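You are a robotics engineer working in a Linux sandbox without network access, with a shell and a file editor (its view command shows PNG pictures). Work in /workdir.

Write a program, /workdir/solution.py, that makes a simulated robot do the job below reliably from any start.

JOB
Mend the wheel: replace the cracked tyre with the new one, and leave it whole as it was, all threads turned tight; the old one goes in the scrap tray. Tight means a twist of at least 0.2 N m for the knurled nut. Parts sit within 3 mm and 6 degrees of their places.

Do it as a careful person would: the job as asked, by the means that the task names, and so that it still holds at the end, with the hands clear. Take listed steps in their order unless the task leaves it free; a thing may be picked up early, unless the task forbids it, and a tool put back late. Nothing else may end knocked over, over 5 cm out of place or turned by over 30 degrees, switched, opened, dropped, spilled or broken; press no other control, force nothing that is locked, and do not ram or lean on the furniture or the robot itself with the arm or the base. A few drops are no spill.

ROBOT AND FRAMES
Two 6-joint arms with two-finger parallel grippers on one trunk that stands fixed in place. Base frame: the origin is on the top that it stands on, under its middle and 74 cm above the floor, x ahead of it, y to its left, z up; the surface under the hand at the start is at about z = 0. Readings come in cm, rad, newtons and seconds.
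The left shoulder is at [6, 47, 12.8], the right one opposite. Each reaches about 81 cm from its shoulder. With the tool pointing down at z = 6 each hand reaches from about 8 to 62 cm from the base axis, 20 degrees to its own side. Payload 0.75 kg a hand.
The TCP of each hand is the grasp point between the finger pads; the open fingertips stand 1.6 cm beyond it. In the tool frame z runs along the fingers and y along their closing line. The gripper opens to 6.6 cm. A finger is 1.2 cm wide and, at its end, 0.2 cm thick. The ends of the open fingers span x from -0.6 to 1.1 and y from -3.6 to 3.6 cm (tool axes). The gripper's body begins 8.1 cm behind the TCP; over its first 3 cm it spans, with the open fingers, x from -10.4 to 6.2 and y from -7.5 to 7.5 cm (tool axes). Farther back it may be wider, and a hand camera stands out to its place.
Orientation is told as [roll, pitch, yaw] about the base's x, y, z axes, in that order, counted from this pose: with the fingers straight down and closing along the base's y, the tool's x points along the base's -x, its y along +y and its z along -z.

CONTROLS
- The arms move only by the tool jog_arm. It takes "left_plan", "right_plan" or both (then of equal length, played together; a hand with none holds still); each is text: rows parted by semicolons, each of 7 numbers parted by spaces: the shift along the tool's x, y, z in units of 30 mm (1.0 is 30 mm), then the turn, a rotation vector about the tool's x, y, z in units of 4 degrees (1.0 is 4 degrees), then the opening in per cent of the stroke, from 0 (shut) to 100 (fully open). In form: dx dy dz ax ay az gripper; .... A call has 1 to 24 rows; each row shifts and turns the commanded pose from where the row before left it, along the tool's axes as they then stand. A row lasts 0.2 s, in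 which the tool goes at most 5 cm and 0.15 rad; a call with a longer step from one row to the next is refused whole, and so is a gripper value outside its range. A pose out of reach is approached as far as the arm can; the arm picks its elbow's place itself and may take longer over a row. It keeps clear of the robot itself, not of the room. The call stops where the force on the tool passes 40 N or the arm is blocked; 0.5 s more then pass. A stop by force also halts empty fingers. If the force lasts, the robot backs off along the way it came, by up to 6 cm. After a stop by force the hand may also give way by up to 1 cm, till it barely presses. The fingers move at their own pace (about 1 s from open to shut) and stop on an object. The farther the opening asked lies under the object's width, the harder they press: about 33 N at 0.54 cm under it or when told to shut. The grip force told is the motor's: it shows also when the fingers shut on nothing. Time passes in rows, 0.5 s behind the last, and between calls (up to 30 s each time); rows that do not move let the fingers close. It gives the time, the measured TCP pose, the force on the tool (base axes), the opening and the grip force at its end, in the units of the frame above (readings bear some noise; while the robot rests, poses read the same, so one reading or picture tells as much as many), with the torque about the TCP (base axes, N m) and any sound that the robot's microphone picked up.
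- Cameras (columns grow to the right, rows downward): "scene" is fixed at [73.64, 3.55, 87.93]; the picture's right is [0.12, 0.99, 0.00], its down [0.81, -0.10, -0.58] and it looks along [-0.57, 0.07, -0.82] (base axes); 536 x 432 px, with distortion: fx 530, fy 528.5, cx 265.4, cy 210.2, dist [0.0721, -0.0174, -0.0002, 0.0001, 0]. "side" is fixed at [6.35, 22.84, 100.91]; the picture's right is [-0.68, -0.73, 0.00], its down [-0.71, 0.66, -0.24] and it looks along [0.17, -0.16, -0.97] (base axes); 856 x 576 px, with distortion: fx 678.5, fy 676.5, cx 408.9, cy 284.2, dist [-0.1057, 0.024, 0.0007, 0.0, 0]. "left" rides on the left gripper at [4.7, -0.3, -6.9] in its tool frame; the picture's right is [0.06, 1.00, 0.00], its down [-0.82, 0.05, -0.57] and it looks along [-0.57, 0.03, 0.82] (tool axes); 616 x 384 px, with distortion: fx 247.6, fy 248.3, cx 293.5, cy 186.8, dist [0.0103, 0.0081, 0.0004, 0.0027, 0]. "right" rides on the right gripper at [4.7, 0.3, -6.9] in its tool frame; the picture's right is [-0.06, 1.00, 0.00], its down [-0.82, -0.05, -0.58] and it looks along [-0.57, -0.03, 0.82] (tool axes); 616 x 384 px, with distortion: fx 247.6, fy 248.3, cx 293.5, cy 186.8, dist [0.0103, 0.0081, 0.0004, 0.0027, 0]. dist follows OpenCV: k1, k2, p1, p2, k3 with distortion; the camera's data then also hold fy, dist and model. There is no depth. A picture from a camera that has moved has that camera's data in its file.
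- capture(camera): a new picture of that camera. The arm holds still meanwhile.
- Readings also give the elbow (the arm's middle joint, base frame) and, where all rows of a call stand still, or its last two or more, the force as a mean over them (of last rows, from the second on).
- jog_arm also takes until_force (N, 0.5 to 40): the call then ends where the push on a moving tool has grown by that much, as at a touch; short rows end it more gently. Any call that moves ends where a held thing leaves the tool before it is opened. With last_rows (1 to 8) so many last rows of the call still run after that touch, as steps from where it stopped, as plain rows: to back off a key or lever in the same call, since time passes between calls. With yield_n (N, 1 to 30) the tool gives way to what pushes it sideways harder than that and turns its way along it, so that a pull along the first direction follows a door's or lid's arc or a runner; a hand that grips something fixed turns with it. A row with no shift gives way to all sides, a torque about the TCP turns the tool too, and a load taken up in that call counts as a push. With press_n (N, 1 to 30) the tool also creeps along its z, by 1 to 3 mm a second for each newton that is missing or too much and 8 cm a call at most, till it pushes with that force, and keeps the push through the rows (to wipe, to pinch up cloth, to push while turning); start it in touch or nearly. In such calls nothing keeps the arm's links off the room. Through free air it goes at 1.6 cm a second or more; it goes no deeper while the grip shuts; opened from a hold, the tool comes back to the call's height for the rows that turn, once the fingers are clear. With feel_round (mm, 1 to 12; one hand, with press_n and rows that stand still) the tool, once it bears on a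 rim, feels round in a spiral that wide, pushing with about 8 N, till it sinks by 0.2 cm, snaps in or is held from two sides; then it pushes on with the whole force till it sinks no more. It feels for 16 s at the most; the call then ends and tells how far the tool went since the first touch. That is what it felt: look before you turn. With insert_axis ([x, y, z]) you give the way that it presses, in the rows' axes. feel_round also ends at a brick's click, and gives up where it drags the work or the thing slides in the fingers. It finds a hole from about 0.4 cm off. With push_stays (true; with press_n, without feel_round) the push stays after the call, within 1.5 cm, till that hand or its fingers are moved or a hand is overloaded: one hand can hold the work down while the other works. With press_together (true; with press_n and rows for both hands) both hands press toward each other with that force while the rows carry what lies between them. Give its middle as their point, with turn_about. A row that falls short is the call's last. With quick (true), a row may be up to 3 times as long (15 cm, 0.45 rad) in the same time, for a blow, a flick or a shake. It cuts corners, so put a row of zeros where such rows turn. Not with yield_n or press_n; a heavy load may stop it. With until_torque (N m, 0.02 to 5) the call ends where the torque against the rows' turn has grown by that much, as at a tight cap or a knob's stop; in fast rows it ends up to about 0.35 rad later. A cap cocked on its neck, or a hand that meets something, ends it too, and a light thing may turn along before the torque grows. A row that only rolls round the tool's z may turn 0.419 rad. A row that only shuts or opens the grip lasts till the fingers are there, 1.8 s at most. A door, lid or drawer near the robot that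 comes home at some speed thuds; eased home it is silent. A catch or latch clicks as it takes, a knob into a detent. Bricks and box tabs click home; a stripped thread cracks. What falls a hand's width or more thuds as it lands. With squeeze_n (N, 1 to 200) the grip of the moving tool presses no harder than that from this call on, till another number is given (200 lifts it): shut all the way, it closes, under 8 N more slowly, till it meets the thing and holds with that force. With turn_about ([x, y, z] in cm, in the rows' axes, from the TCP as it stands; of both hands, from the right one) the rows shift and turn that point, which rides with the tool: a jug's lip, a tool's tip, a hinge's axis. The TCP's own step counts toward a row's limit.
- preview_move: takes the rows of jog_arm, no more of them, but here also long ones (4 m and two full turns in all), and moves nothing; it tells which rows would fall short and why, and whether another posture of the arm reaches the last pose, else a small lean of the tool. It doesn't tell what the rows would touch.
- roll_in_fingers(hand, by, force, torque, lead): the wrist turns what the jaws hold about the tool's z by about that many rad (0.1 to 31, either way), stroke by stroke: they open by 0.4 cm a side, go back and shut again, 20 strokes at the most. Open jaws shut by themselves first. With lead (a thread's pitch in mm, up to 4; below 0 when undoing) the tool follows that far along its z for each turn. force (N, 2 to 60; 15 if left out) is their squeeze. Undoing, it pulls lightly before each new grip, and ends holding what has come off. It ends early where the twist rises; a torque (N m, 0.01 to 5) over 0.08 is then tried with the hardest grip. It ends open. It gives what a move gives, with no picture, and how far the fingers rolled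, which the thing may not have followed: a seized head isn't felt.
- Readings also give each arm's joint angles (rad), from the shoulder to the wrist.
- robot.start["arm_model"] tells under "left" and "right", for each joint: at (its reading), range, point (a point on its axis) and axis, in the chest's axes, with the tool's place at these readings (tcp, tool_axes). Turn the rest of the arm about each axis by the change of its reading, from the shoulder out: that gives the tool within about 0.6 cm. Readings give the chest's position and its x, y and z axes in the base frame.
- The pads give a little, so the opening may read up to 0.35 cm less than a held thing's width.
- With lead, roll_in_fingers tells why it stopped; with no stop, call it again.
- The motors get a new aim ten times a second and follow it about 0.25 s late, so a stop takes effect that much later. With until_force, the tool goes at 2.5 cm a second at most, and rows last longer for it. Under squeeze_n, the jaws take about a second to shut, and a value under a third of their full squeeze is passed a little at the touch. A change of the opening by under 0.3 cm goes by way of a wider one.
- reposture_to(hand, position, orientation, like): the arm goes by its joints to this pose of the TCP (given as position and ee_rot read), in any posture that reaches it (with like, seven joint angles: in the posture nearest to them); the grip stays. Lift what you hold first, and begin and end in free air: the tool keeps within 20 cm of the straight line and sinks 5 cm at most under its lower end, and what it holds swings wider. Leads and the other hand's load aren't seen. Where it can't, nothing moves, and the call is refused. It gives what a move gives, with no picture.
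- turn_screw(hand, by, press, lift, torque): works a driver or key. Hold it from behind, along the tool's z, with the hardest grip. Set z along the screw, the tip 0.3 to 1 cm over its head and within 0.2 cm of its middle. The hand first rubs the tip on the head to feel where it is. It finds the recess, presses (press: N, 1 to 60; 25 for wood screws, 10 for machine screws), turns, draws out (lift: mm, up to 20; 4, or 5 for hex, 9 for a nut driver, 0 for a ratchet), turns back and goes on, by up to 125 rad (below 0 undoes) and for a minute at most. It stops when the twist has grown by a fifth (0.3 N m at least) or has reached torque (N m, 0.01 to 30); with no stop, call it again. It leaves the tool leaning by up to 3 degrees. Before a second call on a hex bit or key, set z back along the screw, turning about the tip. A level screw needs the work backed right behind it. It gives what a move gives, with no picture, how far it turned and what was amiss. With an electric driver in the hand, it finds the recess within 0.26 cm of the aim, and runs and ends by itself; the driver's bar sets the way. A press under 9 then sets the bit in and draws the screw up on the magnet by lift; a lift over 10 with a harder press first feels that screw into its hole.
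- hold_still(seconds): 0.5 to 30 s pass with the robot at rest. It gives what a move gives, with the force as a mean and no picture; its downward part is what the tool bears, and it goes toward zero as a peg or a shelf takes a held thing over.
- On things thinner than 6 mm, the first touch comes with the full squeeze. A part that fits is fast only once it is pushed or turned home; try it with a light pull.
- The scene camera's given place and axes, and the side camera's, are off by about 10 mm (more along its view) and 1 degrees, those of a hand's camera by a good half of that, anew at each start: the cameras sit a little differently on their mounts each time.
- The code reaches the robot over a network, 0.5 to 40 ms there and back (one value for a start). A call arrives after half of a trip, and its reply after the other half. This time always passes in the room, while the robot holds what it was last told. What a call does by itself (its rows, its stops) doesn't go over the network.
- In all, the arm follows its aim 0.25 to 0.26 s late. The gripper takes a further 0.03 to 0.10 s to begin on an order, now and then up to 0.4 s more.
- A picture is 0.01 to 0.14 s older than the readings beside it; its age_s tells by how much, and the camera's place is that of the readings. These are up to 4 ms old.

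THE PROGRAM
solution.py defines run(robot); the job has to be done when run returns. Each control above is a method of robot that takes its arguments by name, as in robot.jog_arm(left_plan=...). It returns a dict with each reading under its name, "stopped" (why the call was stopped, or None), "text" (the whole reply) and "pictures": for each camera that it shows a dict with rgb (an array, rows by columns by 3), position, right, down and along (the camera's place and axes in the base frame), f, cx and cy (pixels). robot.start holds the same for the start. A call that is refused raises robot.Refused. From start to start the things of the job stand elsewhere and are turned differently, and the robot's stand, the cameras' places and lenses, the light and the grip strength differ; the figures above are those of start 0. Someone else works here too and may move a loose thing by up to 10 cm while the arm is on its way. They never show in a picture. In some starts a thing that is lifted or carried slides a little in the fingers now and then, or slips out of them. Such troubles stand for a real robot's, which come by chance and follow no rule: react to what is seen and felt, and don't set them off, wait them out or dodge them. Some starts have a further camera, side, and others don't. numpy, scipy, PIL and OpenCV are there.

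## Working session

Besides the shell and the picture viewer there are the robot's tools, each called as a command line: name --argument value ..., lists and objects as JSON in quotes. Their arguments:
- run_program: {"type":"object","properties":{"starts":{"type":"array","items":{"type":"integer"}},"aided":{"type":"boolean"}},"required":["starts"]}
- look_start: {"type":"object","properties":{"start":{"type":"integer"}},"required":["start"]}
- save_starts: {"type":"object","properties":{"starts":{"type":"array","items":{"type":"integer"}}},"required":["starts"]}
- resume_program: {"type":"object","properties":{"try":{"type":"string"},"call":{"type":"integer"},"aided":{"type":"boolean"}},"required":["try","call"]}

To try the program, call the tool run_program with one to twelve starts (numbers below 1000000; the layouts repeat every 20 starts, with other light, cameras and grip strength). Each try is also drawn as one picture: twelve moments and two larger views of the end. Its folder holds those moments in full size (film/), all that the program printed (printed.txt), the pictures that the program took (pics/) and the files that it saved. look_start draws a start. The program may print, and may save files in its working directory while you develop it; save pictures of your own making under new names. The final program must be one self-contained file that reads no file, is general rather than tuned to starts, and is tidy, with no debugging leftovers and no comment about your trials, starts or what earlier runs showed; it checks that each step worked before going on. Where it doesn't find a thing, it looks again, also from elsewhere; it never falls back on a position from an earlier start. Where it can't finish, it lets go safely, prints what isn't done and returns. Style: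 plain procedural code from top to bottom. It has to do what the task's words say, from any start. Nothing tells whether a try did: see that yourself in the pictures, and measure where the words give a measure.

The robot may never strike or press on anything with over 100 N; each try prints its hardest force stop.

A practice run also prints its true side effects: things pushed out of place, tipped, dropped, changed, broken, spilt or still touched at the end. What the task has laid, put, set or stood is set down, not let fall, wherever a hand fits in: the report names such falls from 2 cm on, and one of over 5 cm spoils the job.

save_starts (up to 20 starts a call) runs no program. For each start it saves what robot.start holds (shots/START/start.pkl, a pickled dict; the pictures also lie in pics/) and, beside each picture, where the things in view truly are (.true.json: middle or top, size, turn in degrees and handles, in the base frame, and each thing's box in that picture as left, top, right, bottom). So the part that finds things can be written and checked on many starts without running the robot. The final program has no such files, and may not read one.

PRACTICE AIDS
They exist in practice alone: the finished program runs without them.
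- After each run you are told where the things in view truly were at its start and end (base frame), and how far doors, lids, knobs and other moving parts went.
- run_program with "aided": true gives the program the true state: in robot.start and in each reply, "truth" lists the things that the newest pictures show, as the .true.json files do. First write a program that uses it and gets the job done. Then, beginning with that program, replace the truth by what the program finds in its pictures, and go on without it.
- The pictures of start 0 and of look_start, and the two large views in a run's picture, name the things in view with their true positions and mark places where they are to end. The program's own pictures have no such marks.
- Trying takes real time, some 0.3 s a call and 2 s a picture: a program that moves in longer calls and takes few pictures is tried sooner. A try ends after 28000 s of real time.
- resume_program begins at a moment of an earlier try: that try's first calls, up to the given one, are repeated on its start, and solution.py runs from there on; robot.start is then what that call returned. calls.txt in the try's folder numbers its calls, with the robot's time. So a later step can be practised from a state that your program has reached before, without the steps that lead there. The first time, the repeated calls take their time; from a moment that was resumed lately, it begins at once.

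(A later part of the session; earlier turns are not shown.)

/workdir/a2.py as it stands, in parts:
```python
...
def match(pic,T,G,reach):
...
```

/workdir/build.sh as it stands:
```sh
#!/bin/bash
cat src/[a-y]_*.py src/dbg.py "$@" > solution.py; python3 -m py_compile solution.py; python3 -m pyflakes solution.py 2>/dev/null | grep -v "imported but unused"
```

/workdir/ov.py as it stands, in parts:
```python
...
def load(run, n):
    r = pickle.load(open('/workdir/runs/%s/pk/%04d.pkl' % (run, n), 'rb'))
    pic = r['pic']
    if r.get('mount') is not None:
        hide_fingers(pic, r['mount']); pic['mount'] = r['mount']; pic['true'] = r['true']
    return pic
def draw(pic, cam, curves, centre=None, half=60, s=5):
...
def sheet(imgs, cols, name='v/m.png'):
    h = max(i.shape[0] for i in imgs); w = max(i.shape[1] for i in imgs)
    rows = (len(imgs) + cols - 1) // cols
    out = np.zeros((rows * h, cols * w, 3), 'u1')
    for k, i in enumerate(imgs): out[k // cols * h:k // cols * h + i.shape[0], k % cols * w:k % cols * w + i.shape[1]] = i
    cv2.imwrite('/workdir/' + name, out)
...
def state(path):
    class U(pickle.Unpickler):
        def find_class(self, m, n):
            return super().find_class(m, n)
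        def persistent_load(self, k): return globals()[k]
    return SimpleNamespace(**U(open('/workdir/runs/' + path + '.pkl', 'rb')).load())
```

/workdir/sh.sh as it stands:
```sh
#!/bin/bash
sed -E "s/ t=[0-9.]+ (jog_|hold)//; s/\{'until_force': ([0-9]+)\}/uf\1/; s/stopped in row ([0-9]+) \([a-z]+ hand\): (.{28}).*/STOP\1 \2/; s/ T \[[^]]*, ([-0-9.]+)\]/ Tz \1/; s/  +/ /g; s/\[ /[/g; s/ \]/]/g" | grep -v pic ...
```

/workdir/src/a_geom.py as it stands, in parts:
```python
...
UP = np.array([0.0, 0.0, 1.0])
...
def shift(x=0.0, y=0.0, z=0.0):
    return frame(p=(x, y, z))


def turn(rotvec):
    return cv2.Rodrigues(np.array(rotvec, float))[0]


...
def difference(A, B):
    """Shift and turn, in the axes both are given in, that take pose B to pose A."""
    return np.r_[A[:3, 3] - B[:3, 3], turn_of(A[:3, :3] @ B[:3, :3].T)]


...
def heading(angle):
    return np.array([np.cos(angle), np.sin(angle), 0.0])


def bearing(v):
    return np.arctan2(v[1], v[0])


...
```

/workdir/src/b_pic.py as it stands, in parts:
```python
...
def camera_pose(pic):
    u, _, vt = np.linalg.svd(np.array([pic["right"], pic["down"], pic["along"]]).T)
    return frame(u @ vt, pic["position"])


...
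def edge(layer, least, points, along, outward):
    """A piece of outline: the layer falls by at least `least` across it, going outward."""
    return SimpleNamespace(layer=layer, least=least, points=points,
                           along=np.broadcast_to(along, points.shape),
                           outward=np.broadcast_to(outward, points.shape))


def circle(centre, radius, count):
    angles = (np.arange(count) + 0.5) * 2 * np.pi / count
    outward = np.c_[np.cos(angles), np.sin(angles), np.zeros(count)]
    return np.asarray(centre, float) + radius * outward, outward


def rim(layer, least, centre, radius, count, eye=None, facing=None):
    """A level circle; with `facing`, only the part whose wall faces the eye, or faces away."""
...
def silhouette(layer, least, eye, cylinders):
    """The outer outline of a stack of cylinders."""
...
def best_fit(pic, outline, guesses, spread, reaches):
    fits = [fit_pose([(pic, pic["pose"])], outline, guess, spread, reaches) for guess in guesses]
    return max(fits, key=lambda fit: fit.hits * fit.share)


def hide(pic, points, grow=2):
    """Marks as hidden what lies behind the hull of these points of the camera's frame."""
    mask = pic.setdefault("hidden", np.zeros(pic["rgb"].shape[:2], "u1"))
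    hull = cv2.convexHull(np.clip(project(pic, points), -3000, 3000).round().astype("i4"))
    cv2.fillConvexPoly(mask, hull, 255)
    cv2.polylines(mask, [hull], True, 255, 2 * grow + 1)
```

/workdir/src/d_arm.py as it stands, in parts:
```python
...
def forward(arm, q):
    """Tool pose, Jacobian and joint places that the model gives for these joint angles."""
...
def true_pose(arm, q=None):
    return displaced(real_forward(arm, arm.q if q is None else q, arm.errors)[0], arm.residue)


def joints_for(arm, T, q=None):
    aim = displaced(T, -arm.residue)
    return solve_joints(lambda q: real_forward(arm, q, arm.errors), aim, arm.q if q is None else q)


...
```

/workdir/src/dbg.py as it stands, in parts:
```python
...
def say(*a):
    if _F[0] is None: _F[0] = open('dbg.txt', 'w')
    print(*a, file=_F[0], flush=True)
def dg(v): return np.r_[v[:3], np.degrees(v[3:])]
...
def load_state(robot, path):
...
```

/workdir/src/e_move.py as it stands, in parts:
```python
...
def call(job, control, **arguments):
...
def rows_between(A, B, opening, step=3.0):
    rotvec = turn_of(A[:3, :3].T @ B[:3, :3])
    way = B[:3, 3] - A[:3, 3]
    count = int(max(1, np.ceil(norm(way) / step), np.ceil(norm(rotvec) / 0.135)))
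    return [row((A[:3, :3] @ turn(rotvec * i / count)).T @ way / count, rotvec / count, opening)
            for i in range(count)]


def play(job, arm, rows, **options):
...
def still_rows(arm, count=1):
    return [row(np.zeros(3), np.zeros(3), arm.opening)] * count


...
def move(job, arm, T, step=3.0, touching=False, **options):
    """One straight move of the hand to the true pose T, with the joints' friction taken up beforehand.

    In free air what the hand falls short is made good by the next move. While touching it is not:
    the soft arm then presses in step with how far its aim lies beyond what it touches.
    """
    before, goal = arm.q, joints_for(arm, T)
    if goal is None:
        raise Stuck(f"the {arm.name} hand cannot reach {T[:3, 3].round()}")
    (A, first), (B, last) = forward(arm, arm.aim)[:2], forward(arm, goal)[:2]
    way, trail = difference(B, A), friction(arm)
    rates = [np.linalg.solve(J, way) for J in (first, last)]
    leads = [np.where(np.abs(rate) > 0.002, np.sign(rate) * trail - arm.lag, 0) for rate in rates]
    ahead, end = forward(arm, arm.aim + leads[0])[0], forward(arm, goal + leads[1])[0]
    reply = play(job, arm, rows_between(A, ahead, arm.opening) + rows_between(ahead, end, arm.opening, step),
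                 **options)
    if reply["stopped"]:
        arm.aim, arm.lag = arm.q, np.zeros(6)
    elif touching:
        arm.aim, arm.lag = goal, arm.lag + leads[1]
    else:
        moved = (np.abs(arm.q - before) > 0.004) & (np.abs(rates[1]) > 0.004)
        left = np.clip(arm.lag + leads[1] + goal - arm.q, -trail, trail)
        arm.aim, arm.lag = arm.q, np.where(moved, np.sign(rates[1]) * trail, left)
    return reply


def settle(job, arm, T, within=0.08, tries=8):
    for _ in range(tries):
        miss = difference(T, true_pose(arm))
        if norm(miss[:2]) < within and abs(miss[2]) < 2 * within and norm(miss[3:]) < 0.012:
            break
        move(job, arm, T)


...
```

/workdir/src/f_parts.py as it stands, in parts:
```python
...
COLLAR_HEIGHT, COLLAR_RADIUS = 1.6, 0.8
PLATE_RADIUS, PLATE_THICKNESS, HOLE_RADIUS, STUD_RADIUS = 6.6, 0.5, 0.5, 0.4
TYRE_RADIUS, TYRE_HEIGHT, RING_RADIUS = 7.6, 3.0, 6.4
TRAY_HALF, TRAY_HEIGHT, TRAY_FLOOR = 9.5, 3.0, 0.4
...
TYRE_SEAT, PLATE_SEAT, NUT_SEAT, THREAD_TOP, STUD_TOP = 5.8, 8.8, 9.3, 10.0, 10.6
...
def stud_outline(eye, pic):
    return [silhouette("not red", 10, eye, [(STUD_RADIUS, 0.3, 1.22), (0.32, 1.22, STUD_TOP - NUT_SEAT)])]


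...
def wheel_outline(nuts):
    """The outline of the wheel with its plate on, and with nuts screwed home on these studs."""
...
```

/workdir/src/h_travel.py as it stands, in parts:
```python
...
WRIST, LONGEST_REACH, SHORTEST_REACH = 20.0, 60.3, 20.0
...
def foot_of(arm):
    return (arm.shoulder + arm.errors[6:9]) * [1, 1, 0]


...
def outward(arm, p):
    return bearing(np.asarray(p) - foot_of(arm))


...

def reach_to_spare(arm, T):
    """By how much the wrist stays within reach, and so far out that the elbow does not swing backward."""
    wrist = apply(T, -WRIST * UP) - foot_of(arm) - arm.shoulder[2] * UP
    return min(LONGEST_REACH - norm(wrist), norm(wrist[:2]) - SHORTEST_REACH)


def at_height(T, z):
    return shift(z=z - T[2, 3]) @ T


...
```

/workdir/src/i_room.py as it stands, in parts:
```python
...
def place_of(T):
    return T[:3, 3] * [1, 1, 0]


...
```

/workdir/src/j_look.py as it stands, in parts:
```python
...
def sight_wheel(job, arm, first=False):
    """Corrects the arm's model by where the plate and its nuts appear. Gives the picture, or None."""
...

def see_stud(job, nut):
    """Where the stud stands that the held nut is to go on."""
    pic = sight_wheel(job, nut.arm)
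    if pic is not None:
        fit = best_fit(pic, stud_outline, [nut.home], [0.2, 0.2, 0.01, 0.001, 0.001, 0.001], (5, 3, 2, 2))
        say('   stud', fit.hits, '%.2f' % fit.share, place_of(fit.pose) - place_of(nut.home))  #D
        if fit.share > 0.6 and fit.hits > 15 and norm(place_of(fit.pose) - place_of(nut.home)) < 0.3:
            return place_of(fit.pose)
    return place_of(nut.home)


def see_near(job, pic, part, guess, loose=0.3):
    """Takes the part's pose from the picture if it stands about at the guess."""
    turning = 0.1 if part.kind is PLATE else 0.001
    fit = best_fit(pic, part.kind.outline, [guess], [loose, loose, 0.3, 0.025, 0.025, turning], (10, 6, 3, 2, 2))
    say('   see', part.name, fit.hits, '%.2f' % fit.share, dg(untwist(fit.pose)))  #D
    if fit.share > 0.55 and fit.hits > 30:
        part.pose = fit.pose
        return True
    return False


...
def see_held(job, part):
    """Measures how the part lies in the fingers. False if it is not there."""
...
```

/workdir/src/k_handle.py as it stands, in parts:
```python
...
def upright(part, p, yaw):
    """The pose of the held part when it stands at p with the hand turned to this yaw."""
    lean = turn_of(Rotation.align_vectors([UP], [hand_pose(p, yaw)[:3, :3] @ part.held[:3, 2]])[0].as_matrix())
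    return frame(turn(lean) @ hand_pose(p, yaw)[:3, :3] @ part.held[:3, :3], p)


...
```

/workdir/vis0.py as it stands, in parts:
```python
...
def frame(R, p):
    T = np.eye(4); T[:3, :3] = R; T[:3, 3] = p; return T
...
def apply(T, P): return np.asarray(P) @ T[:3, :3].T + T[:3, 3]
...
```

```bash
cd /workdir && cat > t1.py <<'EOF'
exec(open('ov.py').read())
import re
imgs=[]
for run in ['028_start9','028_start17','028_start18','028_start10','028_start15','028_start13']:
    L=open('runs/%s/dbg.txt'%run).read().split('\n')
    for i,l in enumerate(L):
        m=re.match(r'STATE (nut_over\d) after call (\d+)',l)
        if m:
            n=int(re.match(r'#(\d+)',L[i+1]).group(1))
            job=state(run+'/'+m.group(1)); pic=load(run,n)
            nut=[x for x in job.nuts if x.held is not None][0]
            cam=pic['true']@pic['mount']
            fit=best_fit(dict(pic,pose=cam),wheel_outline([k for k,x in enumerate(job.nuts) if x.fitted]),[job.wheel],[0.4,0.4,0.4,0.02,0.02,0.02],(10,6,3,2,2))
            cam=job.wheel@inv(fit.pose)@cam
            eye=(inv(nut.home)@cam)[:3,3]
            e=stud_outline(eye,pic)[0]
            img=draw(pic,cam,[(apply(nut.home,e.points),G)],nut.home[:3,3]+[0,0,1.0],26,6)
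            cv2.putText(img,run[9:]+' '+L[i+3].strip()[:30],(2,14),0,0.5,(0,255,255),1)
            imgs.append(img)
sheet(imgs,4)
EOF
python3 t1.py
```

```text
(no output)
```

View /workdir/v/m.png

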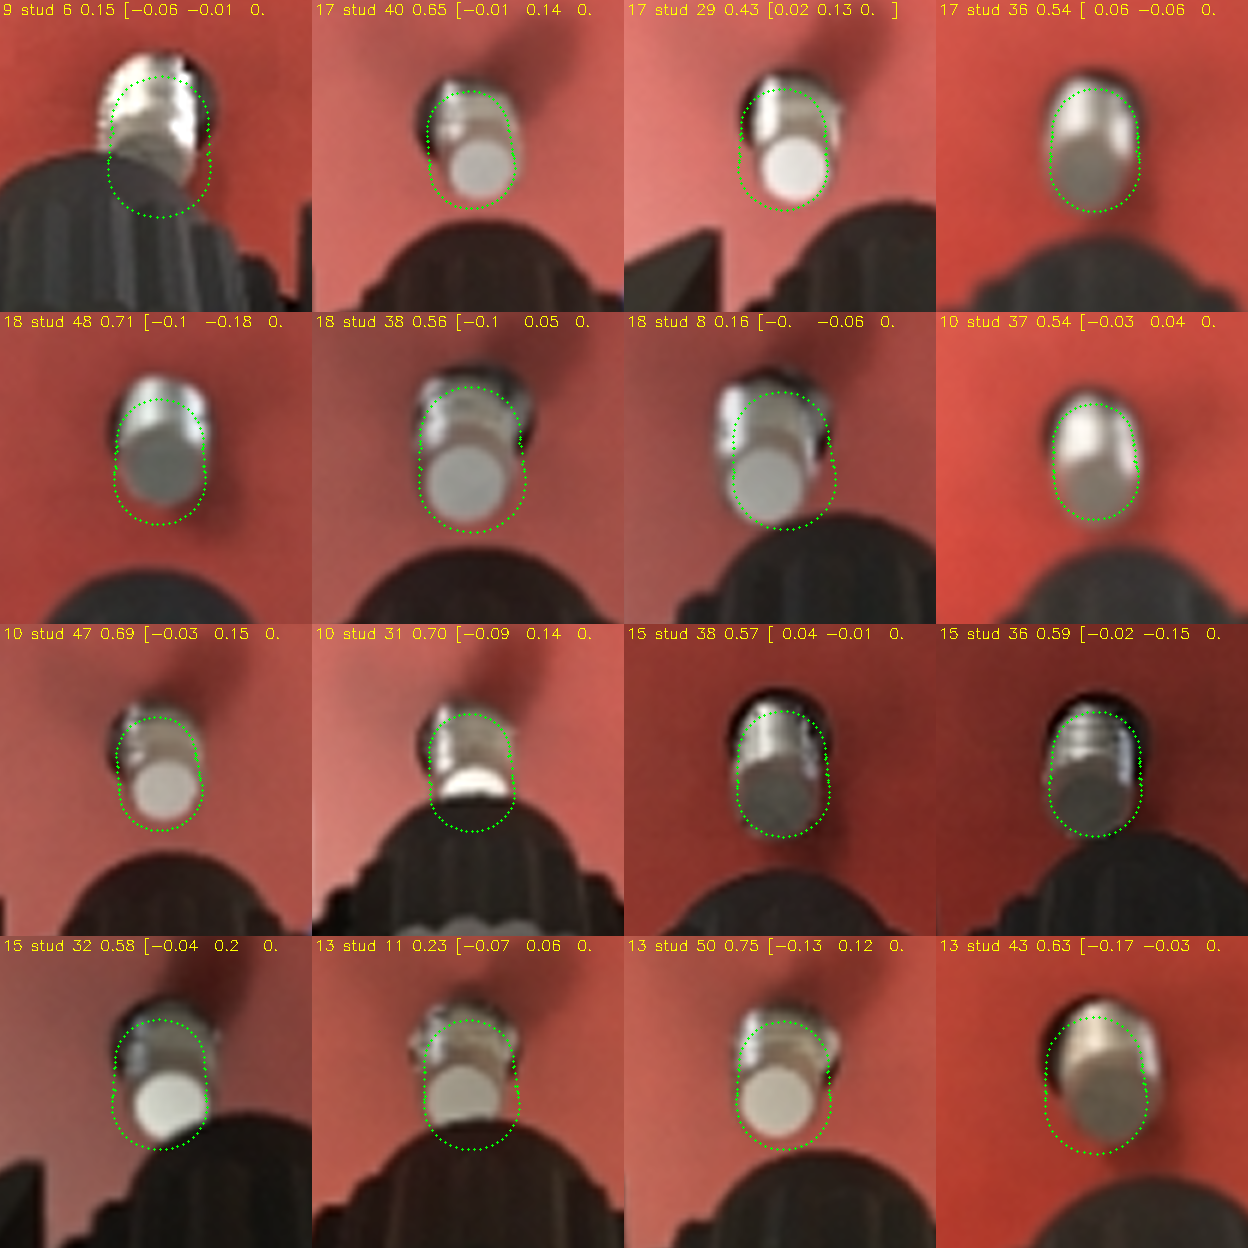

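```bash
cd /workdir && cat > t2.py <<'EOF'
exec(open('ov.py').read())
import re,sys
def stud_outline(eye, pic):
    side = silhouette("not red", 10, eye, [(STUD_RADIUS-0.02, 0.45, 1.3)])
    keep = side.along[:, 2] > 0.5
    return [rim("not red", 10, 1.3*UP, 0.335, 40, eye, False), edge("not red", 10, side.points[keep], side.along[keep], side.outward[keep])]
imgs=[]
for run in sorted(os.path.basename(d) for d in glob.glob('runs/028_*')):
    L=open('runs/%s/dbg.txt'%run).read().split('\n')
    for i,l in enumerate(L):
        m=re.match(r'STATE (nut_over\d) after call (\d+)',l)
        if m:
            n=int(re.match(r'#(\d+)',L[i+1]).group(1))
            job=state(run+'/'+m.group(1)); pic=load(run,n)
            nut=[x for x in job.nuts if x.held is not None][0]
            body = np.vstack([circle(z * UP, r, 16)[0] for z, r in ((0, COLLAR_RADIUS), (1.6, 1.35), (2.7, 1.35))])
            hide(pic, apply(inv(pic['mount']) @ nut.held, body))
            cam=pic['true']@pic['mount']
            fit=best_fit(dict(pic,pose=cam),wheel_outline([k for k,x in enumerate(job.nuts) if x.fitted]),[job.wheel],[0.4,0.4,0.4,0.02,0.02,0.02],(10,6,3,2,2))
            cam=job.wheel@inv(fit.pose)@cam; pic['pose']=cam
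            fit = best_fit(pic, stud_outline, [shift(x,y)@nut.home for x in (-.15,0,.15) for y in (-.15,0,.15)], [0.2, 0.2, 0.001, 0.001, 0.001, 0.001], (4, 3, 2, 2))
            eye=(inv(fit.pose)@cam)[:3,3]
            img=draw(pic,cam,[(apply(fit.pose,e.points),G) for e in stud_outline(eye,pic)],nut.home[:3,3]+[0,0,1.0],20,5)
            cv2.putText(img,run[9:]+' %d %.2f %.2f %.2f'%(fit.hits,fit.share,*(fit.pose-nut.home)[:2,3]),(2,14),0,0.45,(0,255,255),1)
            imgs.append(img)
sheet(imgs,6)
EOF
python3 t2.py
```

```text
(no output)
```

View /workdir/v/m.png

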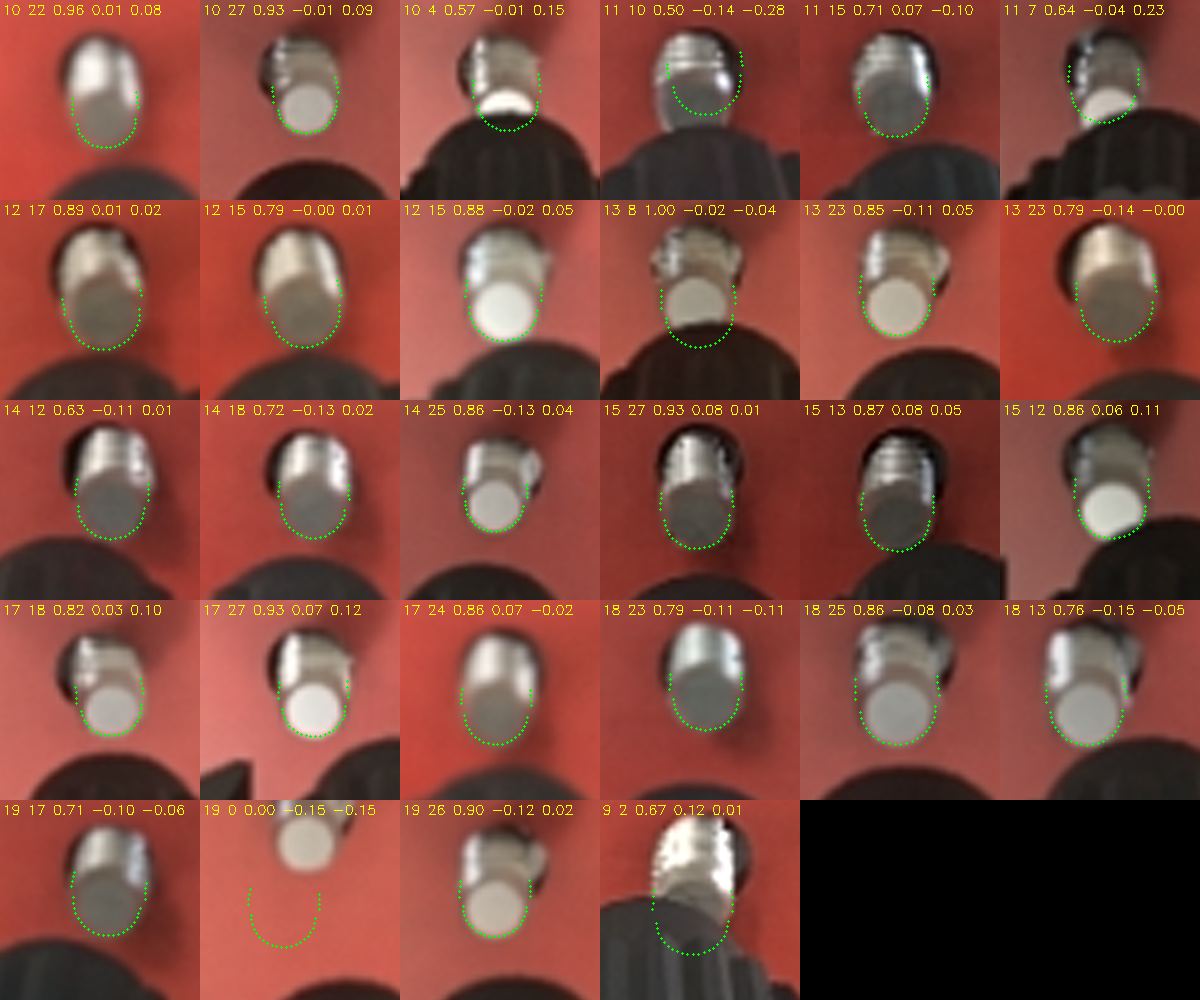

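```bash
cd /workdir && grep -A12 'STATE nut_over1' runs/028_start19/dbg.txt | ./sh.sh 170; grep -h '   wheel' runs/028_*/dbg.txt | awk '{print $3}' | sort -n | head -20 | tr '\n' ' '; grep -h -A2 'STATE nut_over' runs/028_*/dbg.txt | grep wheel
```

```text
STATE nut_over1 after call 330
 wheel 7 0.06 [0.03 -0.17 0.13 0.17 0.03 0.02]
#332 l [34.2 0.36 14.28] yaw -58.2 lean [1.3 -1.4] F [6.5 -8.5 5.1] Tz -0.01 gap 2.55 32.7 
#333 l [33.76 0.65 13.46] yaw -58.6 lean [0.4 -0.1] F [3.1 -5.8 1.4] Tz 0.01 gap 2.55 32.9 
#334 l [33.73 0.6 13.08] yaw -58.9 lean [0.1 0.4] F [-6.1 9.9 -1.1] Tz 0.0 gap 2.55 33.2 
#335 l [33.75 0.62 13.08] yaw -59.1 lean [-0.4 0.2] F [3.4 -5.6 0.6] Tz 0.0 gap 2.55 33.4 
#336 l [33.96 0.73 12.53] yaw -58.4 lean [0.4 -0.7] F [4.9 -9.3 6.] Tz 0.0 gap 2.56 32.5 uf15 
#337 l [33.95 0.73 12.53] yaw -58.3 lean [0.5 -0.8] F [5.2 -9.3 3.7] Tz -0.01 gap 2.56 33.1 
 OVER 0.16 nut 0
#338 l [34.04 0.8 12.53] yaw -58.0 lean [0.4 -0.7] F [4.7 -7. 1.] Tz 0.0 gap 4.46 0.1 
#339 l [34.05 0.78 12.36] yaw 97.2 lean [0.4 -0.7] F [1.7 -2.7 -0.5] Tz -0.02 gap 4.46 0.0 
#340 l [34.08 0.67 12.13] yaw 97.5 lean [0.1 -0.2] F [-5.5 8.9 -2.9] Tz -0.05 gap 4.46 0.1 
0.06 0.71 0.72 0.73 0.74 0.77 0.80 0.81 0.82 0.82 0.82 0.82 0.82 0.83 0.83 0.84 0.84 0.85 0.85 0.85    wheel 64 1.00 [ 0.03  0.15 -0.02  0.15 -0.01  0.  ]
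   wheel 99 0.91 [-0.05  0.    0.11  0.72 -0.41  0.42]
   wheel 80 0.91 [ 0.01 -0.03  0.08  0.04  0.37 -0.16]
   wheel 47 1.00 [-0.03  0.03 -0.02  0.16 -0.06 -0.  ]
   wheel 61 1.00 [ 0.01 -0.05 -0.02  0.05 -0.02  0.  ]
   wheel 90 0.87 [ 0.06 -0.05 -0.04 -0.24 -0.4  -0.6 ]
   wheel 49 1.00 [-0.    0.02 -0.04  0.14 -0.07 -0.  ]
   wheel 64 1.00 [ 0.03  0.06  0.01  0.   -0.05  0.  ]
   wheel 78 0.94 [ 0.03  0.02 -0.01 -0.15  0.06  0.14]
   wheel 54 1.00 [-0.11 -0.    0.03  0.06 -0.05 -0.  ]
   wheel 73 0.88 [-0.01  0.03  0.01 -0.04  0.14 -0.03]
   wheel 79 0.72 [-0.14  0.04 -0.03  0.13  0.11 -0.38]
   wheel 54 1.00 [-0.11  0.05 -0.02  0.06 -0.14 -0.  ]
   wheel 69 0.85 [ 0.    0.04  0.01  0.16  0.06 -0.16]
   wheel 76 0.94 [-0.07  0.    0.03 -0.09  0.32  0.89]
   wheel 62 1.00 [ 0.07  0.06 -0.02  0.36 -0.01  0.  ]
   wheel 63 1.00 [ 0.01  0.04  0.03 -0.06  0.03 -0.  ]
   wheel 71 0.88 [ 0.08  0.1   0.01  0.03 -0.07 -0.29]
   wheel 68 1.00 [ 0.02  0.1   0.05 -0.18 -0.16  0.  ]
   wheel 69 0.86 [ 0.09  0.02 -0.06  0.2   0.05 -0.54]
   wheel 82 0.94 [ 0.1   0.05 -0.04  0.4  -0.03  0.3 ]
   wheel 66 1.00 [-0.06 -0.07 -0.    0.14 -0.11 -0.  ]
   wheel 78 0.71 [ 0.01  0.06 -0.13 -0.78  0.39  0.13]
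   wheel 75 0.86 [-0.1  -0.12  0.07  0.49 -0.2   0.47]
   wheel 59 1.00 [-0.1   0.03 -0.05  0.21 -0.17  0.  ]
   wheel 7 0.06 [ 0.03 -0.17  0.13  0.17  0.03  0.02]
   wheel 65 0.88 [-0.1   0.02 -0.08 -0.12  0.04  0.23]
   wheel 61 1.00 [ 0.07 -0.1  -0.01  0.19 -0.13  0.  ]
```

```bash
cd /workdir && grep -B9 -A1 'STATE nut_over1' runs/028_start19/dbg.txt | cut -c1-260; cat > t3.py <<'EOF'
exec(open('ov.py').read())
for run in sorted(os.path.basename(d) for d in glob.glob('runs/028_*')):
    job=state(run+'/step1'); out=[]; ref={}
    for f in sorted(glob.glob('runs/%s/pk/*.pkl'%run)):
        r=pickle.load(open(f,'rb'))
        if 'h' not in r: continue
        arm=job.arms[r['h']]
        m=inv(forward(arm,r['q'])[0])@camera_pose(r['pic'])
        ref.setdefault(r['h'],m)
        d=norm((m-ref[r['h']])[:3,3])
        if d>0.05: out.append((r['n'],round(d,2)))
    print(run,out)
EOF
python3 t3.py; sed -n '325,335p' runs/028_start19/calls.txt | cut -c1-200
```

```text
#325 picture left
   see nut 87 0.87 [ 15.08  17.96   0.03   0.56   0.47 -14.94]
#326 t=539.0 jog_ l [15.03 18.05  2.37] yaw -74.7 lean [-0.   0.5] F [-0.5  1.7  3.3] T [-0.13, 0.0, 0.01] gap 2.55 32.8 {'squeeze_n': 200} 
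#327 picture left
   held nut 54 0.81 [-0.11 -0.05 -0.15  0.67 -0.54 -0.01] tilt 1.0
#328 t=540.8 jog_ l [14.96 18.14 15.77] yaw -75.0 lean [-0.5  0.8] F [ 0.7  0.4 -3.5] T [-0.06, -0.03, 0.01] gap 2.55 33.2  
#329 t=543.2 jog_ l [34.4   0.88 15.9 ] yaw -58.8 lean [0.1 1.1] F [-3.8  6.2 -1.9] T [-0.05, -0.02, -0.04] gap 2.55 33.2  
#330 picture left
   held nut 64 0.96 [ 0.01  0.04  0.01 -0.79  0.43  0.01] tilt 0.4
STATE nut_over1 after call 330
#331 picture left
028_start10 [(11, np.float64(0.08)), (13, np.float64(0.07)), (22, np.float64(0.06)), (28, np.float64(0.1)), (53, np.float64(0.08)), (55, np.float64(0.08)), (102, np.float64(0.1)), (104, np.float64(0.1)), (108, np.float64(0.07)), (119, np.float64(0.06)), (142, np.float64(0.08)), (144, np.float64(0.07)), (148, np.float64(0.07)), (154, np.float64(0.08)), (167, np.float64(0.07)), (181, np.float64(0.06)), (191, np.float64(0.05)), (200, np.float64(0.09)), (201, np.float64(0.11)), (209, np.float64(0.07)), (211, np.float64(0.06)), (214, np.float64(0.06)), (258, np.float64(0.07)), (262, np.float64(0.06)), (266, np.float64(0.05)), (268, np.float64(0.07)), (323, np.float64(0.06)), (329, np.float64(0.05)), (337, np.float64(0.08)), (338, np.float64(0.09)), (345, np.float64(0.08)), (414, np.float64(0.05)), (426, np.float64(0.09)), (427, np.float64(0.07))]
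028_start11 [(11, np.float64(0.13)), (13, np.float64(0.11)), (22, np.float64(0.08)), (24, np.float64(0.07)), (28, np.float64(0.11)), (54, np.float64(0.12)), (56, np.float64(0.12)), (60, np.float64(0.06)), (70, np.float64(0.06)), (96, np.float64(0.06)), (109, np.float64(0.06)), (134, np.float64(0.08)), (136, np.float64(0.06)), (140, np.float64(0.08)), (149, np.float64(0.05)), (166, np.float64(0.06)), (181, np.float64(0.11)), (188, np.float64(0.06)), (198, np.float64(0.09)), (199, np.float64(0.09)), (206, np.float64(0.08)), (208, np.float64(0.08)), (211, np.float64(0.08)), (214, np.float64(0.07)), (223, np.float64(0.11)), (226, np.float64(0.07)), (228, np.float64(0.1)), (231, np.float64(0.1)), (235, np.float64(0.08)), (243, np.float64(0.06)), (279, np.float64(0.06)), (296, np.float64(0.05)), (299, np.float64(0.05)), (300, np.float64(0.07)), (355, np.float64(0.08)), (358, np.float64(0.07)), (360, np.float64(0.08)), (362, np.float64(0.06)), (365, np.float64(0.11)), (368, np.float64(0.07)), (369, np.float64(0.08)), (428, np.float64(0.05)), (436, np.float64(0.05)), (444, np.float64(0.13)), (445, np.float64(0.15)), (489, np.float64(0.09))]
028_start12 [(13, np.float64(0.09)), (63, np.float64(0.05)), (72, np.float64(0.06)), (111, np.float64(0.05)), (120, np.float64(0.06)), (153, np.float64(0.07)), (173, np.float64(0.05)), (195, np.float64(0.07)), (199, np.float64(0.07)), (200, np.float64(0.09)), (208, np.float64(0.05)), (219, np.float64(0.07)), (223, np.float64(0.07)), (232, np.float64(0.05)), (237, np.float64(0.05)), (340, np.float64(0.07)), (385, np.float64(0.08)), (399, np.float64(0.09)), (400, np.float64(0.1))]
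028_start13 [(11, np.float64(0.06)), (13, np.float64(0.07)), (22, np.float64(0.07)), (58, np.float64(0.06)), (73, np.float64(0.07)), (97, np.float64(0.08)), (99, np.float64(0.05)), (110, np.float64(0.05)), (114, np.float64(0.06)), (140, np.float64(0.08)), (142, np.float64(0.06)), (146, np.float64(0.06)), (156, np.float64(0.11)), (164, np.float64(0.07)), (166, np.float64(0.07)), (170, np.float64(0.13)), (175, np.float64(0.12)), (194, np.float64(0.08)), (195, np.float64(0.09)), (204, np.float64(0.05)), (206, np.float64(0.06)), (228, np.float64(0.1)), (230, np.float64(0.11)), (233, np.float64(0.1)), (235, np.float64(0.09)), (239, np.float64(0.09)), (248, np.float64(0.08)), (262, np.float64(0.06)), (263, np.float64(0.05)), (340, np.float64(0.06)), (341, np.float64(0.05)), (385, np.float64(0.06)), (463, np.float64(0.09))]
028_start14 [(11, np.float64(0.1)), (13, np.float64(0.1)), (22, np.float64(0.07)), (28, np.float64(0.1)), (56, np.float64(0.11)), (58, np.float64(0.11)), (62, np.float64(0.1)), (67, np.float64(0.12)), (72, np.float64(0.06)), (104, np.float64(0.07)), (106, np.float64(0.08)), (110, np.float64(0.06)), (119, np.float64(0.06)), (150, np.float64(0.05)), (154, np.float64(0.09)), (159, np.float64(0.07)), (163, np.float64(0.07)), (169, np.float64(0.06)), (171, np.float64(0.05)), (175, np.float64(0.09)), (180, np.float64(0.07)), (184, np.float64(0.06)), (205, np.float64(0.05)), (206, np.float64(0.06)), (213, np.float64(0.07)), (215, np.float64(0.08)), (222, np.float64(0.08)), (240, np.float64(0.09)), (242, np.float64(0.08)), (249, np.float64(0.07)), (261, np.float64(0.06)), (263, np.float64(0.06)), (272, np.float64(0.06)), (273, np.float64(0.08)), (317, np.float64(0.08)), (330, np.float64(0.08)), (331, np.float64(0.08)), (381, np.float64(0.08)), (385, np.float64(0.15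)), (387, np.float64(0.12)), (389, np.float64(0.13)), (392, np.float64(0.1)), (395, np.float64(0.11)), (396, np.float64(0.14)), (445, np.float64(0.11))]
028_start15 [(11, np.float64(0.11)), (13, np.float64(0.09)), (22, np.float64(0.08)), (24, np.float64(0.1)), (28, np.float64(0.08)), (59, np.float64(0.09)), (70, np.float64(0.06)), (108, np.float64(0.08)), (113, np.float64(0.07)), (150, np.float64(0.08)), (159, np.float64(0.06)), (166, np.float64(0.11)), (189, np.float64(0.06)), (206, np.float64(0.05)), (216, np.float64(0.07)), (218, np.float64(0.05)), (220, np.float64(0.05)), (247, np.float64(0.06)), (251, np.float64(0.07)), (254, np.float64(0.07)), (258, np.float64(0.08)), (272, np.float64(0.06)), (276, np.float64(0.08)), (278, np.float64(0.07)), (280, np.float64(0.08)), (282, np.float64(0.08)), (286, np.float64(0.06)), (287, np.float64(0.06)), (344, np.float64(0.1)), (347, np.float64(0.07)), (349, np.float64(0.09)), (352, np.float64(0.09)), (354, np.float64(0.1)), (357, np.float64(0.05)), (358, np.float64(0.06)), (417, np.float64(0.07)), (421, np.float64(0.06)), (425, np.float64(0.08)), (430, np.float64(0.05)), (438, np.float64(0.08))]
028_start16 [(11, np.float64(0.1)), (13, np.float64(0.1)), (22, np.float64(0.08)), (24, np.float64(0.07)), (27, np.float64(0.06)), (49, np.float64(0.05)), (63, np.float64(0.07)), (66, np.float64(0.07)), (70, np.float64(0.12)), (75, np.float64(0.1)), (83, np.float64(0.07)), (87, np.float64(0.12)), (92, np.float64(0.12))]
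028_start17 [(11, np.float64(0.08)), (13, np.float64(0.09)), (18, np.float64(0.05)), (73, np.float64(0.11)), (101, np.float64(0.07)), (103, np.float64(0.08)), (117, np.float64(0.09)), (150, np.float64(0.13)), (152, np.float64(0.07)), (156, np.float64(0.08)), (162, np.float64(0.05)), (166, np.float64(0.09)), (174, np.float64(0.1)), (176, np.float64(0.07)), (180, np.float64(0.05)), (189, np.float64(0.06)), (198, np.float64(0.14)), (203, np.float64(0.14)), (208, np.float64(0.11)), (209, np.float64(0.11)), (216, np.float64(0.05)), (224, np.float64(0.07)), (238, np.float64(0.06)), (247, np.float64(0.06)), (249, np.float64(0.05)), (253, np.float64(0.08)), (262, np.float64(0.08)), (287, np.float64(0.08)), (288, np.float64(0.09)), (295, np.float64(0.1)), (302, np.float64(0.09)), (307, np.float64(0.08)), (314, np.float64(0.07)), (367, np.float64(0.07)), (370, np.float64(0.06)), (372, np.float64(0.05)), (375, np.float64(0.06)), (379, np.float64(0.08)), (383, np.float64(0.12)), (384, np.float64(0.12)), (392, np.float64(0.11)), (397, np.float64(0.09)), (401, np.float64(0.11)), (451, np.float64(0.08)), (460, np.float64(0.05)), (465, np.float64(0.06)), (468, np.float64(0.05)), (469, np.float64(0.07))]
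028_start18 [(11, np.float64(0.1)), (13, np.float64(0.07)), (28, np.float64(0.1)), (54, np.float64(0.08)), (56, np.float64(0.08)), (70, np.float64(0.1)), (94, np.float64(0.11)), (96, np.float64(0.09)), (100, np.float64(0.08)), (169, np.float64(0.07)), (174, np.float64(0.06)), (178, np.float64(0.05)), (187, np.float64(0.16)), (192, np.float64(0.14)), (197, np.float64(0.07)), (198, np.float64(0.08)), (207, np.float64(0.07)), (228, np.float64(0.07)), (230, np.float64(0.07)), (235, np.float64(0.05)), (253, np.float64(0.05)), (327, np.float64(0.06)), (331, np.float64(0.06)), (333, np.float64(0.06)), (341, np.float64(0.08)), (342, np.float64(0.08)), (348, np.float64(0.1)), (355, np.float64(0.1)), (360, np.float64(0.07)), (422, np.float64(0.05)), (425, np.float64(0.08)), (429, np.float64(0.06)), (432, np.float64(0.1)), (433, np.float64(0.1))]
028_start19 [(11, np.float64(0.08)), (13, np.float64(0.06)), (22, np.float64(0.05)), (28, np.float64(0.09)), (50, np.float64(0.08)), (52, np.float64(0.08)), (56, np.float64(0.1)), (61, np.float64(0.11)), (65, np.float64(0.08)), (98, np.float64(0.08)), (100, np.float64(0.12)), (104, np.float64(0.11)), (109, np.float64(0.09)), (147, np.float64(0.07)), (153, np.float64(0.05)), (172, np.float64(0.07)), (182, np.float64(0.06)), (189, np.float64(0.11)), (194, np.float64(0.09)), (199, np.float64(0.07)), (200, np.float64(0.08)), (207, np.float64(0.06)), (220, np.float64(0.06)), (227, np.float64(0.06)), (264, np.float64(0.06)), (265, np.float64(0.06)), (316, np.float64(0.09)), (320, np.float64(0.09)), (322, np.float64(0.1)), (325, np.float64(0.11)), (327, np.float64(0.13)), (330, np.float64(0.11)), (331, np.float64(0.06)), (393, np.float64(0.12)), (395, np.float64(0.14)), (397, np.float64(0.08)), (401, np.float64(0.11)), (405, np.float64(0.08)), (406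, np.float64(0.09))]
028_start20 [(11, np.float64(0.06)), (13, np.float64(0.09)), (22, np.float64(0.05)), (27, np.float64(0.06)), (72, np.float64(0.07)), (99, np.float64(0.09)), (105, np.float64(0.06)), (110, np.float64(0.05)), (114, np.float64(0.09)), (147, np.float64(0.09)), (149, np.float64(0.08)), (153, np.float64(0.05)), (160, np.float64(0.07)), (165, np.float64(0.09)), (170, np.float64(0.07)), (172, np.float64(0.08)), (182, np.float64(0.07)), (202, np.float64(0.06)), (203, np.float64(0.07)), (213, np.float64(0.06)), (214, np.float64(0.07)), (219, np.float64(0.06)), (220, np.float64(0.08))]
028_start9 [(11, np.float64(0.08)), (13, np.float64(0.05)), (24, np.float64(0.06)), (57, np.float64(0.07)), (63, np.float64(0.06)), (74, np.float64(0.08)), (102, np.float64(0.08)), (115, np.float64(0.06)), (120, np.float64(0.07)), (149, np.float64(0.06)), (151, np.float64(0.07)), (155, np.float64(0.06)), (174, np.float64(0.07)), (196, np.float64(0.08)), (201, np.float64(0.09)), (215, np.float64(0.06)), (236, np.float64(0.05)), (241, np.float64(0.05)), (244, np.float64(0.06)), (248, np.float64(0.05)), (253, np.float64(0.05)), (265, np.float64(0.05)), (274, np.float64(0.05)), (281, np.float64(0.07)), (303, np.float64(0.06)), (316, np.float64(0.06)), (330, np.float64(0.05)), (337, np.float64(0.05)), (344, np.float64(0.06)), (372, np.float64(0.06))]
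325 537.9 s capture
326 539.0 s jog_arm
327 539.0 s capture
328 540.8 s jog_arm
329 543.2 s jog_arm
330 543.3 s capture
331 543.3 s capture
332 544.3 s jog_arm
333 545.2 s jog_arm
334 546.2 s jog_arm
335 547.1 s jog_arm
```

```bash
cd /workdir && cat > exp/st.py <<'EOF'

def run(robot):
    job = load_state(robot, '028_start19/nut_over1')
    nut = [n for n in job.nuts if n.held is not None][0]; arm = nut.arm
    T0 = true_pose(arm)
    for d in ((-15, 15, 0), (0, 0, 0), (0, 0, 4), (0, 0, 0), (0, 0, -1)):
        move(job, arm, shift(*d) @ T0, 3.5)
        p0, t0, out = arm.read[:3, 3], job.reply['clock'], []
        for k in range(7):
            r = robot.capture(camera=arm.name)
            out.append('%.2f:%s' % (r['clock'] - t0, np.array(r[arm.name + '_position']) - p0))
            time.sleep(0.08)
        say(d, 'age', r['pictures'][arm.name].get('age_s'), *out)
        call(job, 'hold_still', seconds=1); arm.aim = arm.q
    say(list(r.keys()))
EOF
./build.sh exp/st.py
```

```text
(no output)
```

resume_program --try "028_start19" --call 330 --aided true

```text
start 19: the program crashed; ended at 546 s after 3 calls; force stops 0; side effects: wh nut0 is still touched; picture: runs/029_start19/film.png
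truly, at the start (base frame, cm): new tyre middle [31.6, -29.5, 1.5], turned -57.0 degrees; clamp plate middle [31.5, 0.5, 9.9], turned -90.0 degrees; knurled nut middle [35.5, 0.5, 10.7], turned -90.0 degrees; knurled nut middle [29.5, 4.0, 10.7], turned -90.0 degrees; knurled nut middle [29.5, -3.0, 10.7], turned -90.0 degrees; cracked tyre middle [31.5, 0.5, 7.3], turned -90.0 degrees; scrap top [34.0, 28.5, 0.4], turned -90.0 degrees; scrap tray middle [34.0, 28.5, 1.5], turned -90.0 degrees; leaflet middle [59.8, 8.9, 13.3], turned -76.0 degrees
truly, at the end (base frame, cm): new tyre middle [31.6, 0.4, 7.3], turned -50.0 degrees; clamp plate middle [31.6, 0.5, 9.9], turned -90.0 degrees; knurled nut middle [20.6, 15.2, 15.4], turned 89.0 degrees; knurled nut middle [8.1, 18.5, 1.4], turned 87.0 degrees; knurled nut middle [29.5, -3.0, 10.7], turned 80.0 degrees; cracked tyre middle [34.0, 28.6, 1.9], turned -44.0 degrees; scrap top [34.1, 28.5, 0.4], turned -90.0 degrees; scrap tray middle [34.1, 28.5, 1.5], turned -90.0 degrees; leaflet middle [59.8, 8.9, 13.3], turned -76.0 degrees
Traceback (most recent call last):
  File "solution.py", line 1515, in run
    out.append('%.2f:%s' % (r['clock'] - t0, np.array(r[arm.name + '_position']) - p0))
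                            ~^^^^^^^^^
KeyError: 'clock'
```

```bash
cd /workdir && grep -v '^#' runs/029*/dbg.txt | cut -c1-400
```

```text
(no output)
```

```bash
cd /workdir && cat > exp/st.py <<'EOF'

def run(robot):
    job = load_state(robot, '028_start19/nut_over1')
    nut = [n for n in job.nuts if n.held is not None][0]; arm = nut.arm
    T0 = true_pose(arm)
    for d in ((-15, 15, 0), (0, 0, 0), (0, 0, 4), (0, 0, 0), (0, 0, -1)):
        move(job, arm, shift(*d) @ T0, 3.5)
        out = []
        for k in range(7):
            r = robot.capture(camera=arm.name)
            out.append(np.array(r['pictures'][arm.name]['position']))
            time.sleep(0.08)
        p0 = arm.read[:3, 3]
        call(job, 'hold_still', seconds=1); arm.aim = arm.q
        say(d, 'age', r['pictures'][arm.name].get('age_s'), 'total', arm.read[:3, 3] - p0, *[p - out[-1] for p in out])
    say(list(r.keys()), r['text'])
EOF
./build.sh exp/st.py
```

```text
(no output)
```

resume_program --try "028_start19" --call 330 --aided true

```text
start 19: the program crashed; ended at 553 s after 19 calls; force stops 0; side effects: wh nut0 is still touched; picture: runs/030_start19/film.png
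truly, at the start (base frame, cm): new tyre middle [31.6, -29.5, 1.5], turned -57.0 degrees; clamp plate middle [31.5, 0.5, 9.9], turned -90.0 degrees; knurled nut middle [35.5, 0.5, 10.7], turned -90.0 degrees; knurled nut middle [29.5, 4.0, 10.7], turned -90.0 degrees; knurled nut middle [29.5, -3.0, 10.7], turned -90.0 degrees; cracked tyre middle [31.5, 0.5, 7.3], turned -90.0 degrees; scrap top [34.0, 28.5, 0.4], turned -90.0 degrees; scrap tray middle [34.0, 28.5, 1.5], turned -90.0 degrees; leaflet middle [59.8, 8.9, 13.3], turned -76.0 degrees
truly, at the end (base frame, cm): new tyre middle [31.6, 0.4, 7.3], turned -50.0 degrees; clamp plate middle [31.6, 0.5, 9.9], turned -90.0 degrees; knurled nut middle [35.9, 0.3, 14.3], turned 89.0 degrees; knurled nut middle [8.1, 18.5, 1.4], turned 87.0 degrees; knurled nut middle [29.5, -3.0, 10.7], turned 80.0 degrees; cracked tyre middle [34.0, 28.6, 1.9], turned -44.0 degrees; scrap top [34.1, 28.5, 0.4], turned -90.0 degrees; leaflet middle [59.8, 8.9, 13.3], turned -76.0 degrees; scrap tray middle [34.1, 28.5, 1.5], turned -90.0 degrees
Traceback (most recent call last):
  File "solution.py", line 1511, in run
    move(job, arm, shift(*d) @ T0, 3.5)
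    ~~~~^^^^^^^^^^^^^^^^^^^^^^^^^^^^^^^
  File "solution.py", line 446, in move
    raise Stuck(f"the {arm.name} hand cannot reach {T[:3, 3].round()}")
<run_path>.Stuck: the left hand cannot reach [34.  1. 20.]
```

```bash
cd /workdir && grep -v '^#' runs/030*/dbg.txt | cut -c1-400; tail -12 runs/030*/calls.txt | tr '\n' ';'
```

```text
(-15, 15, 0) age 0.079 total [-0.05  0.06 -0.07] [ 0.   -0.04  0.05] [-0.01  0.    0.  ] [ 0.   -0.01  0.  ] [ 0.   -0.01  0.  ] [ 0.   -0.01  0.  ] [0. 0. 0.] [0. 0. 0.]
(0, 0, 0) age 0.09 total [ 0.08 -0.15 -0.16] [-0.1   0.15  0.  ] [-0.06  0.09 -0.27] [-0.01  0.02 -0.03] [0.   0.   0.01] [0.   0.   0.02] [0.   0.   0.03] [0. 0. 0.]
338 547.0 s capture;339 547.1 s capture;340 548.7 s hold_still;341 550.8 s jog_arm;342 550.8 s capture;343 550.9 s capture;344 551.0 s capture;345 551.1 s capture;346 551.3 s capture;347 551.4 s capture;348 551.5 s capture;349 553.1 s hold_still;
```

```bash
cd /workdir && python3 - <<'EOF'
import re
def sub(path, old, new):
    s=open(path).read(); assert s.count(old)==1, (path, old, s.count(old)); open(path,'w').write(s.replace(old,new))
sub('src/e_move.py', '''    before, goal = arm.q, joints_for(arm, T)
''', '''    before, goal = arm.q, joints_for(arm, within_reach(arm, T))
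''')
sub('src/e_move.py', '''    reply = play(job, arm, rows_between(A, ahead, arm.opening) + rows_between(ahead, end, arm.opening, step),
                 **options)
''', '''    rows = rows_between(A, ahead, arm.opening) + rows_between(ahead, end, arm.opening, step)
    reply = play(job, arm, rows + still_rows(arm, 2 if norm(way) > 1.5 else 1), **options)
''')
sub('src/h_travel.py', '''def at_height(T, z):''', '''def within_reach(arm, T):
    """The pose, leaned outward if the wrist would otherwise be too far from the shoulder."""
    axis = np.cross(heading(outward(arm, T[:3, 3])), UP)
    for lean in np.arange(0, 0.6, 0.01):
        leaned = frame(turn(lean * axis) @ T[:3, :3], T[:3, 3])
        if norm(wrist_place(arm, leaned)) < LONGEST_REACH:
            return leaned
    return T


def at_height(T, z):''')
sub('src/h_travel.py', '''def reach_to_spare(arm, T):
    """By how much the wrist stays within reach, and so far out that the elbow does not swing backward."""
    wrist = apply(T, -WRIST * UP) - foot_of(arm) - arm.shoulder[2] * UP
''', '''def wrist_place(arm, T):
    return apply(T, -WRIST * UP) - foot_of(arm) - arm.shoulder[2] * UP


def reach_to_spare(arm, T):
    """By how much the wrist stays within reach, and so far out that the elbow does not swing backward."""
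    wrist = wrist_place(arm, T)
''')
sub('src/f_parts.py', '''    return [silhouette("not red", 10, eye, [(STUD_RADIUS, 0.3, 1.22), (0.32, 1.22, STUD_TOP - NUT_SEAT)])]
''', '''    """The far half of a stud's end, and its two flanks, against the plate."""
    top = STUD_TOP - NUT_SEAT
    flanks = [heading(bearing(eye) + side * np.pi / 2) for side in (1, -1)]
    return [rim("not red", 10, top * UP, 0.335, 40, eye, False)] + \\
        [edge("not red", 10, STUD_RADIUS * out + np.outer(np.linspace(0.6, 1.1, 5), UP), UP, out) for out in flanks]
''')
sub('src/f_parts.py', '6.6, 0.5, 0.5, 0.4\n', '6.6, 0.5, 0.5, 0.38\n')
s=open('src/j_look.py').read()
a=s.index('def see_stud'); b=s.index('def see_near')
s=s[:a]+'''def see_stud(job, nut, yaw):
    """Where the stud stands that the held nut is to go on. The nut is held aside so as not to hide it."""
    arm, place = nut.arm, place_of(nut.home)
    guesses = [shift(x, y) @ nut.home for x in (0, 0.15, -0.15) for y in (0, 0.15, -0.15)]
    for aside in (0.7, 1.3):
        move(job, arm, upright(nut, place + aside * heading(yaw) + (STUD_TOP + 2.6) * UP, yaw) @ inv(nut.held))
        pic = sight_wheel(job, arm)
        if pic is not None:
            fit = best_fit(pic, stud_outline, guesses, [0.2, 0.2, 0.001, 0.001, 0.001, 0.001], (4, 3, 2, 2))
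            say('   stud', fit.hits, '%.2f' % fit.share, place_of(fit.pose) - place)  #D
            if fit.share > 0.55 and fit.hits > 15 and norm(place_of(fit.pose) - place) < 0.35:
                return place_of(fit.pose)
    return place


'''+s[b:]
open('src/j_look.py','w').write(s)
EOF
cat > exp/ins.py <<'EOF'

def run(robot):
    job = load_state(robot, STATE)
    nut = [n for n in job.nuts if n.held is not None][0]; arm = nut.arm
    yaw = outward(arm, nut.home[:3, 3]); R = turn(yaw * UP)
    for k, off in enumerate(OFFS):
        if k % 3 == 0:
            move(job, arm, upright(nut, place_of(nut.home) + (STUD_TOP + 2.6) * UP, yaw) @ inv(nut.held))
            p = see_stud(job, nut, yaw)
        goal = upright(nut, p + R @ [*off, 0], yaw)
        settle(job, arm, at_height(goal, STUD_TOP + 0.5) @ inv(nut.held), 0.06, 6)
        a = R.T @ ((true_pose(arm) @ nut.held)[:3, 3] - p)
        move(job, arm, at_height(goal, STUD_TOP - 0.5) @ inv(nut.held), 0.25, True)
        b = R.T @ ((true_pose(arm) @ nut.held)[:3, 3] - p); F = arm.force
        move(job, arm, at_height(goal, STUD_TOP + 1.2) @ inv(nut.held), 0.5, True)
        h = nut.held; see_held(job, nut)
        say('RES', off, a, b, 'F', F, 'piv', dg(difference(nut.held, h))[[0, 1, 3, 4]])
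EOF
cat > exp/cfg.py <<'EOF'
STATE='028_start19/nut_over1'; OFFS=[(0,0),(0,0),(0,0),(0.1,0),(-0.1,0),(0,0.1),(0,-0.1),(0.2,0),(-0.2,0),(0,0.2),(0,-0.2),(0,0),(0.3,0),(-0.3,0),(0,0.3),(0,-0.3),(0,0),(0,0)]
EOF
./build.sh exp/ins.py exp/cfg.py
```

```text
(no output)
```

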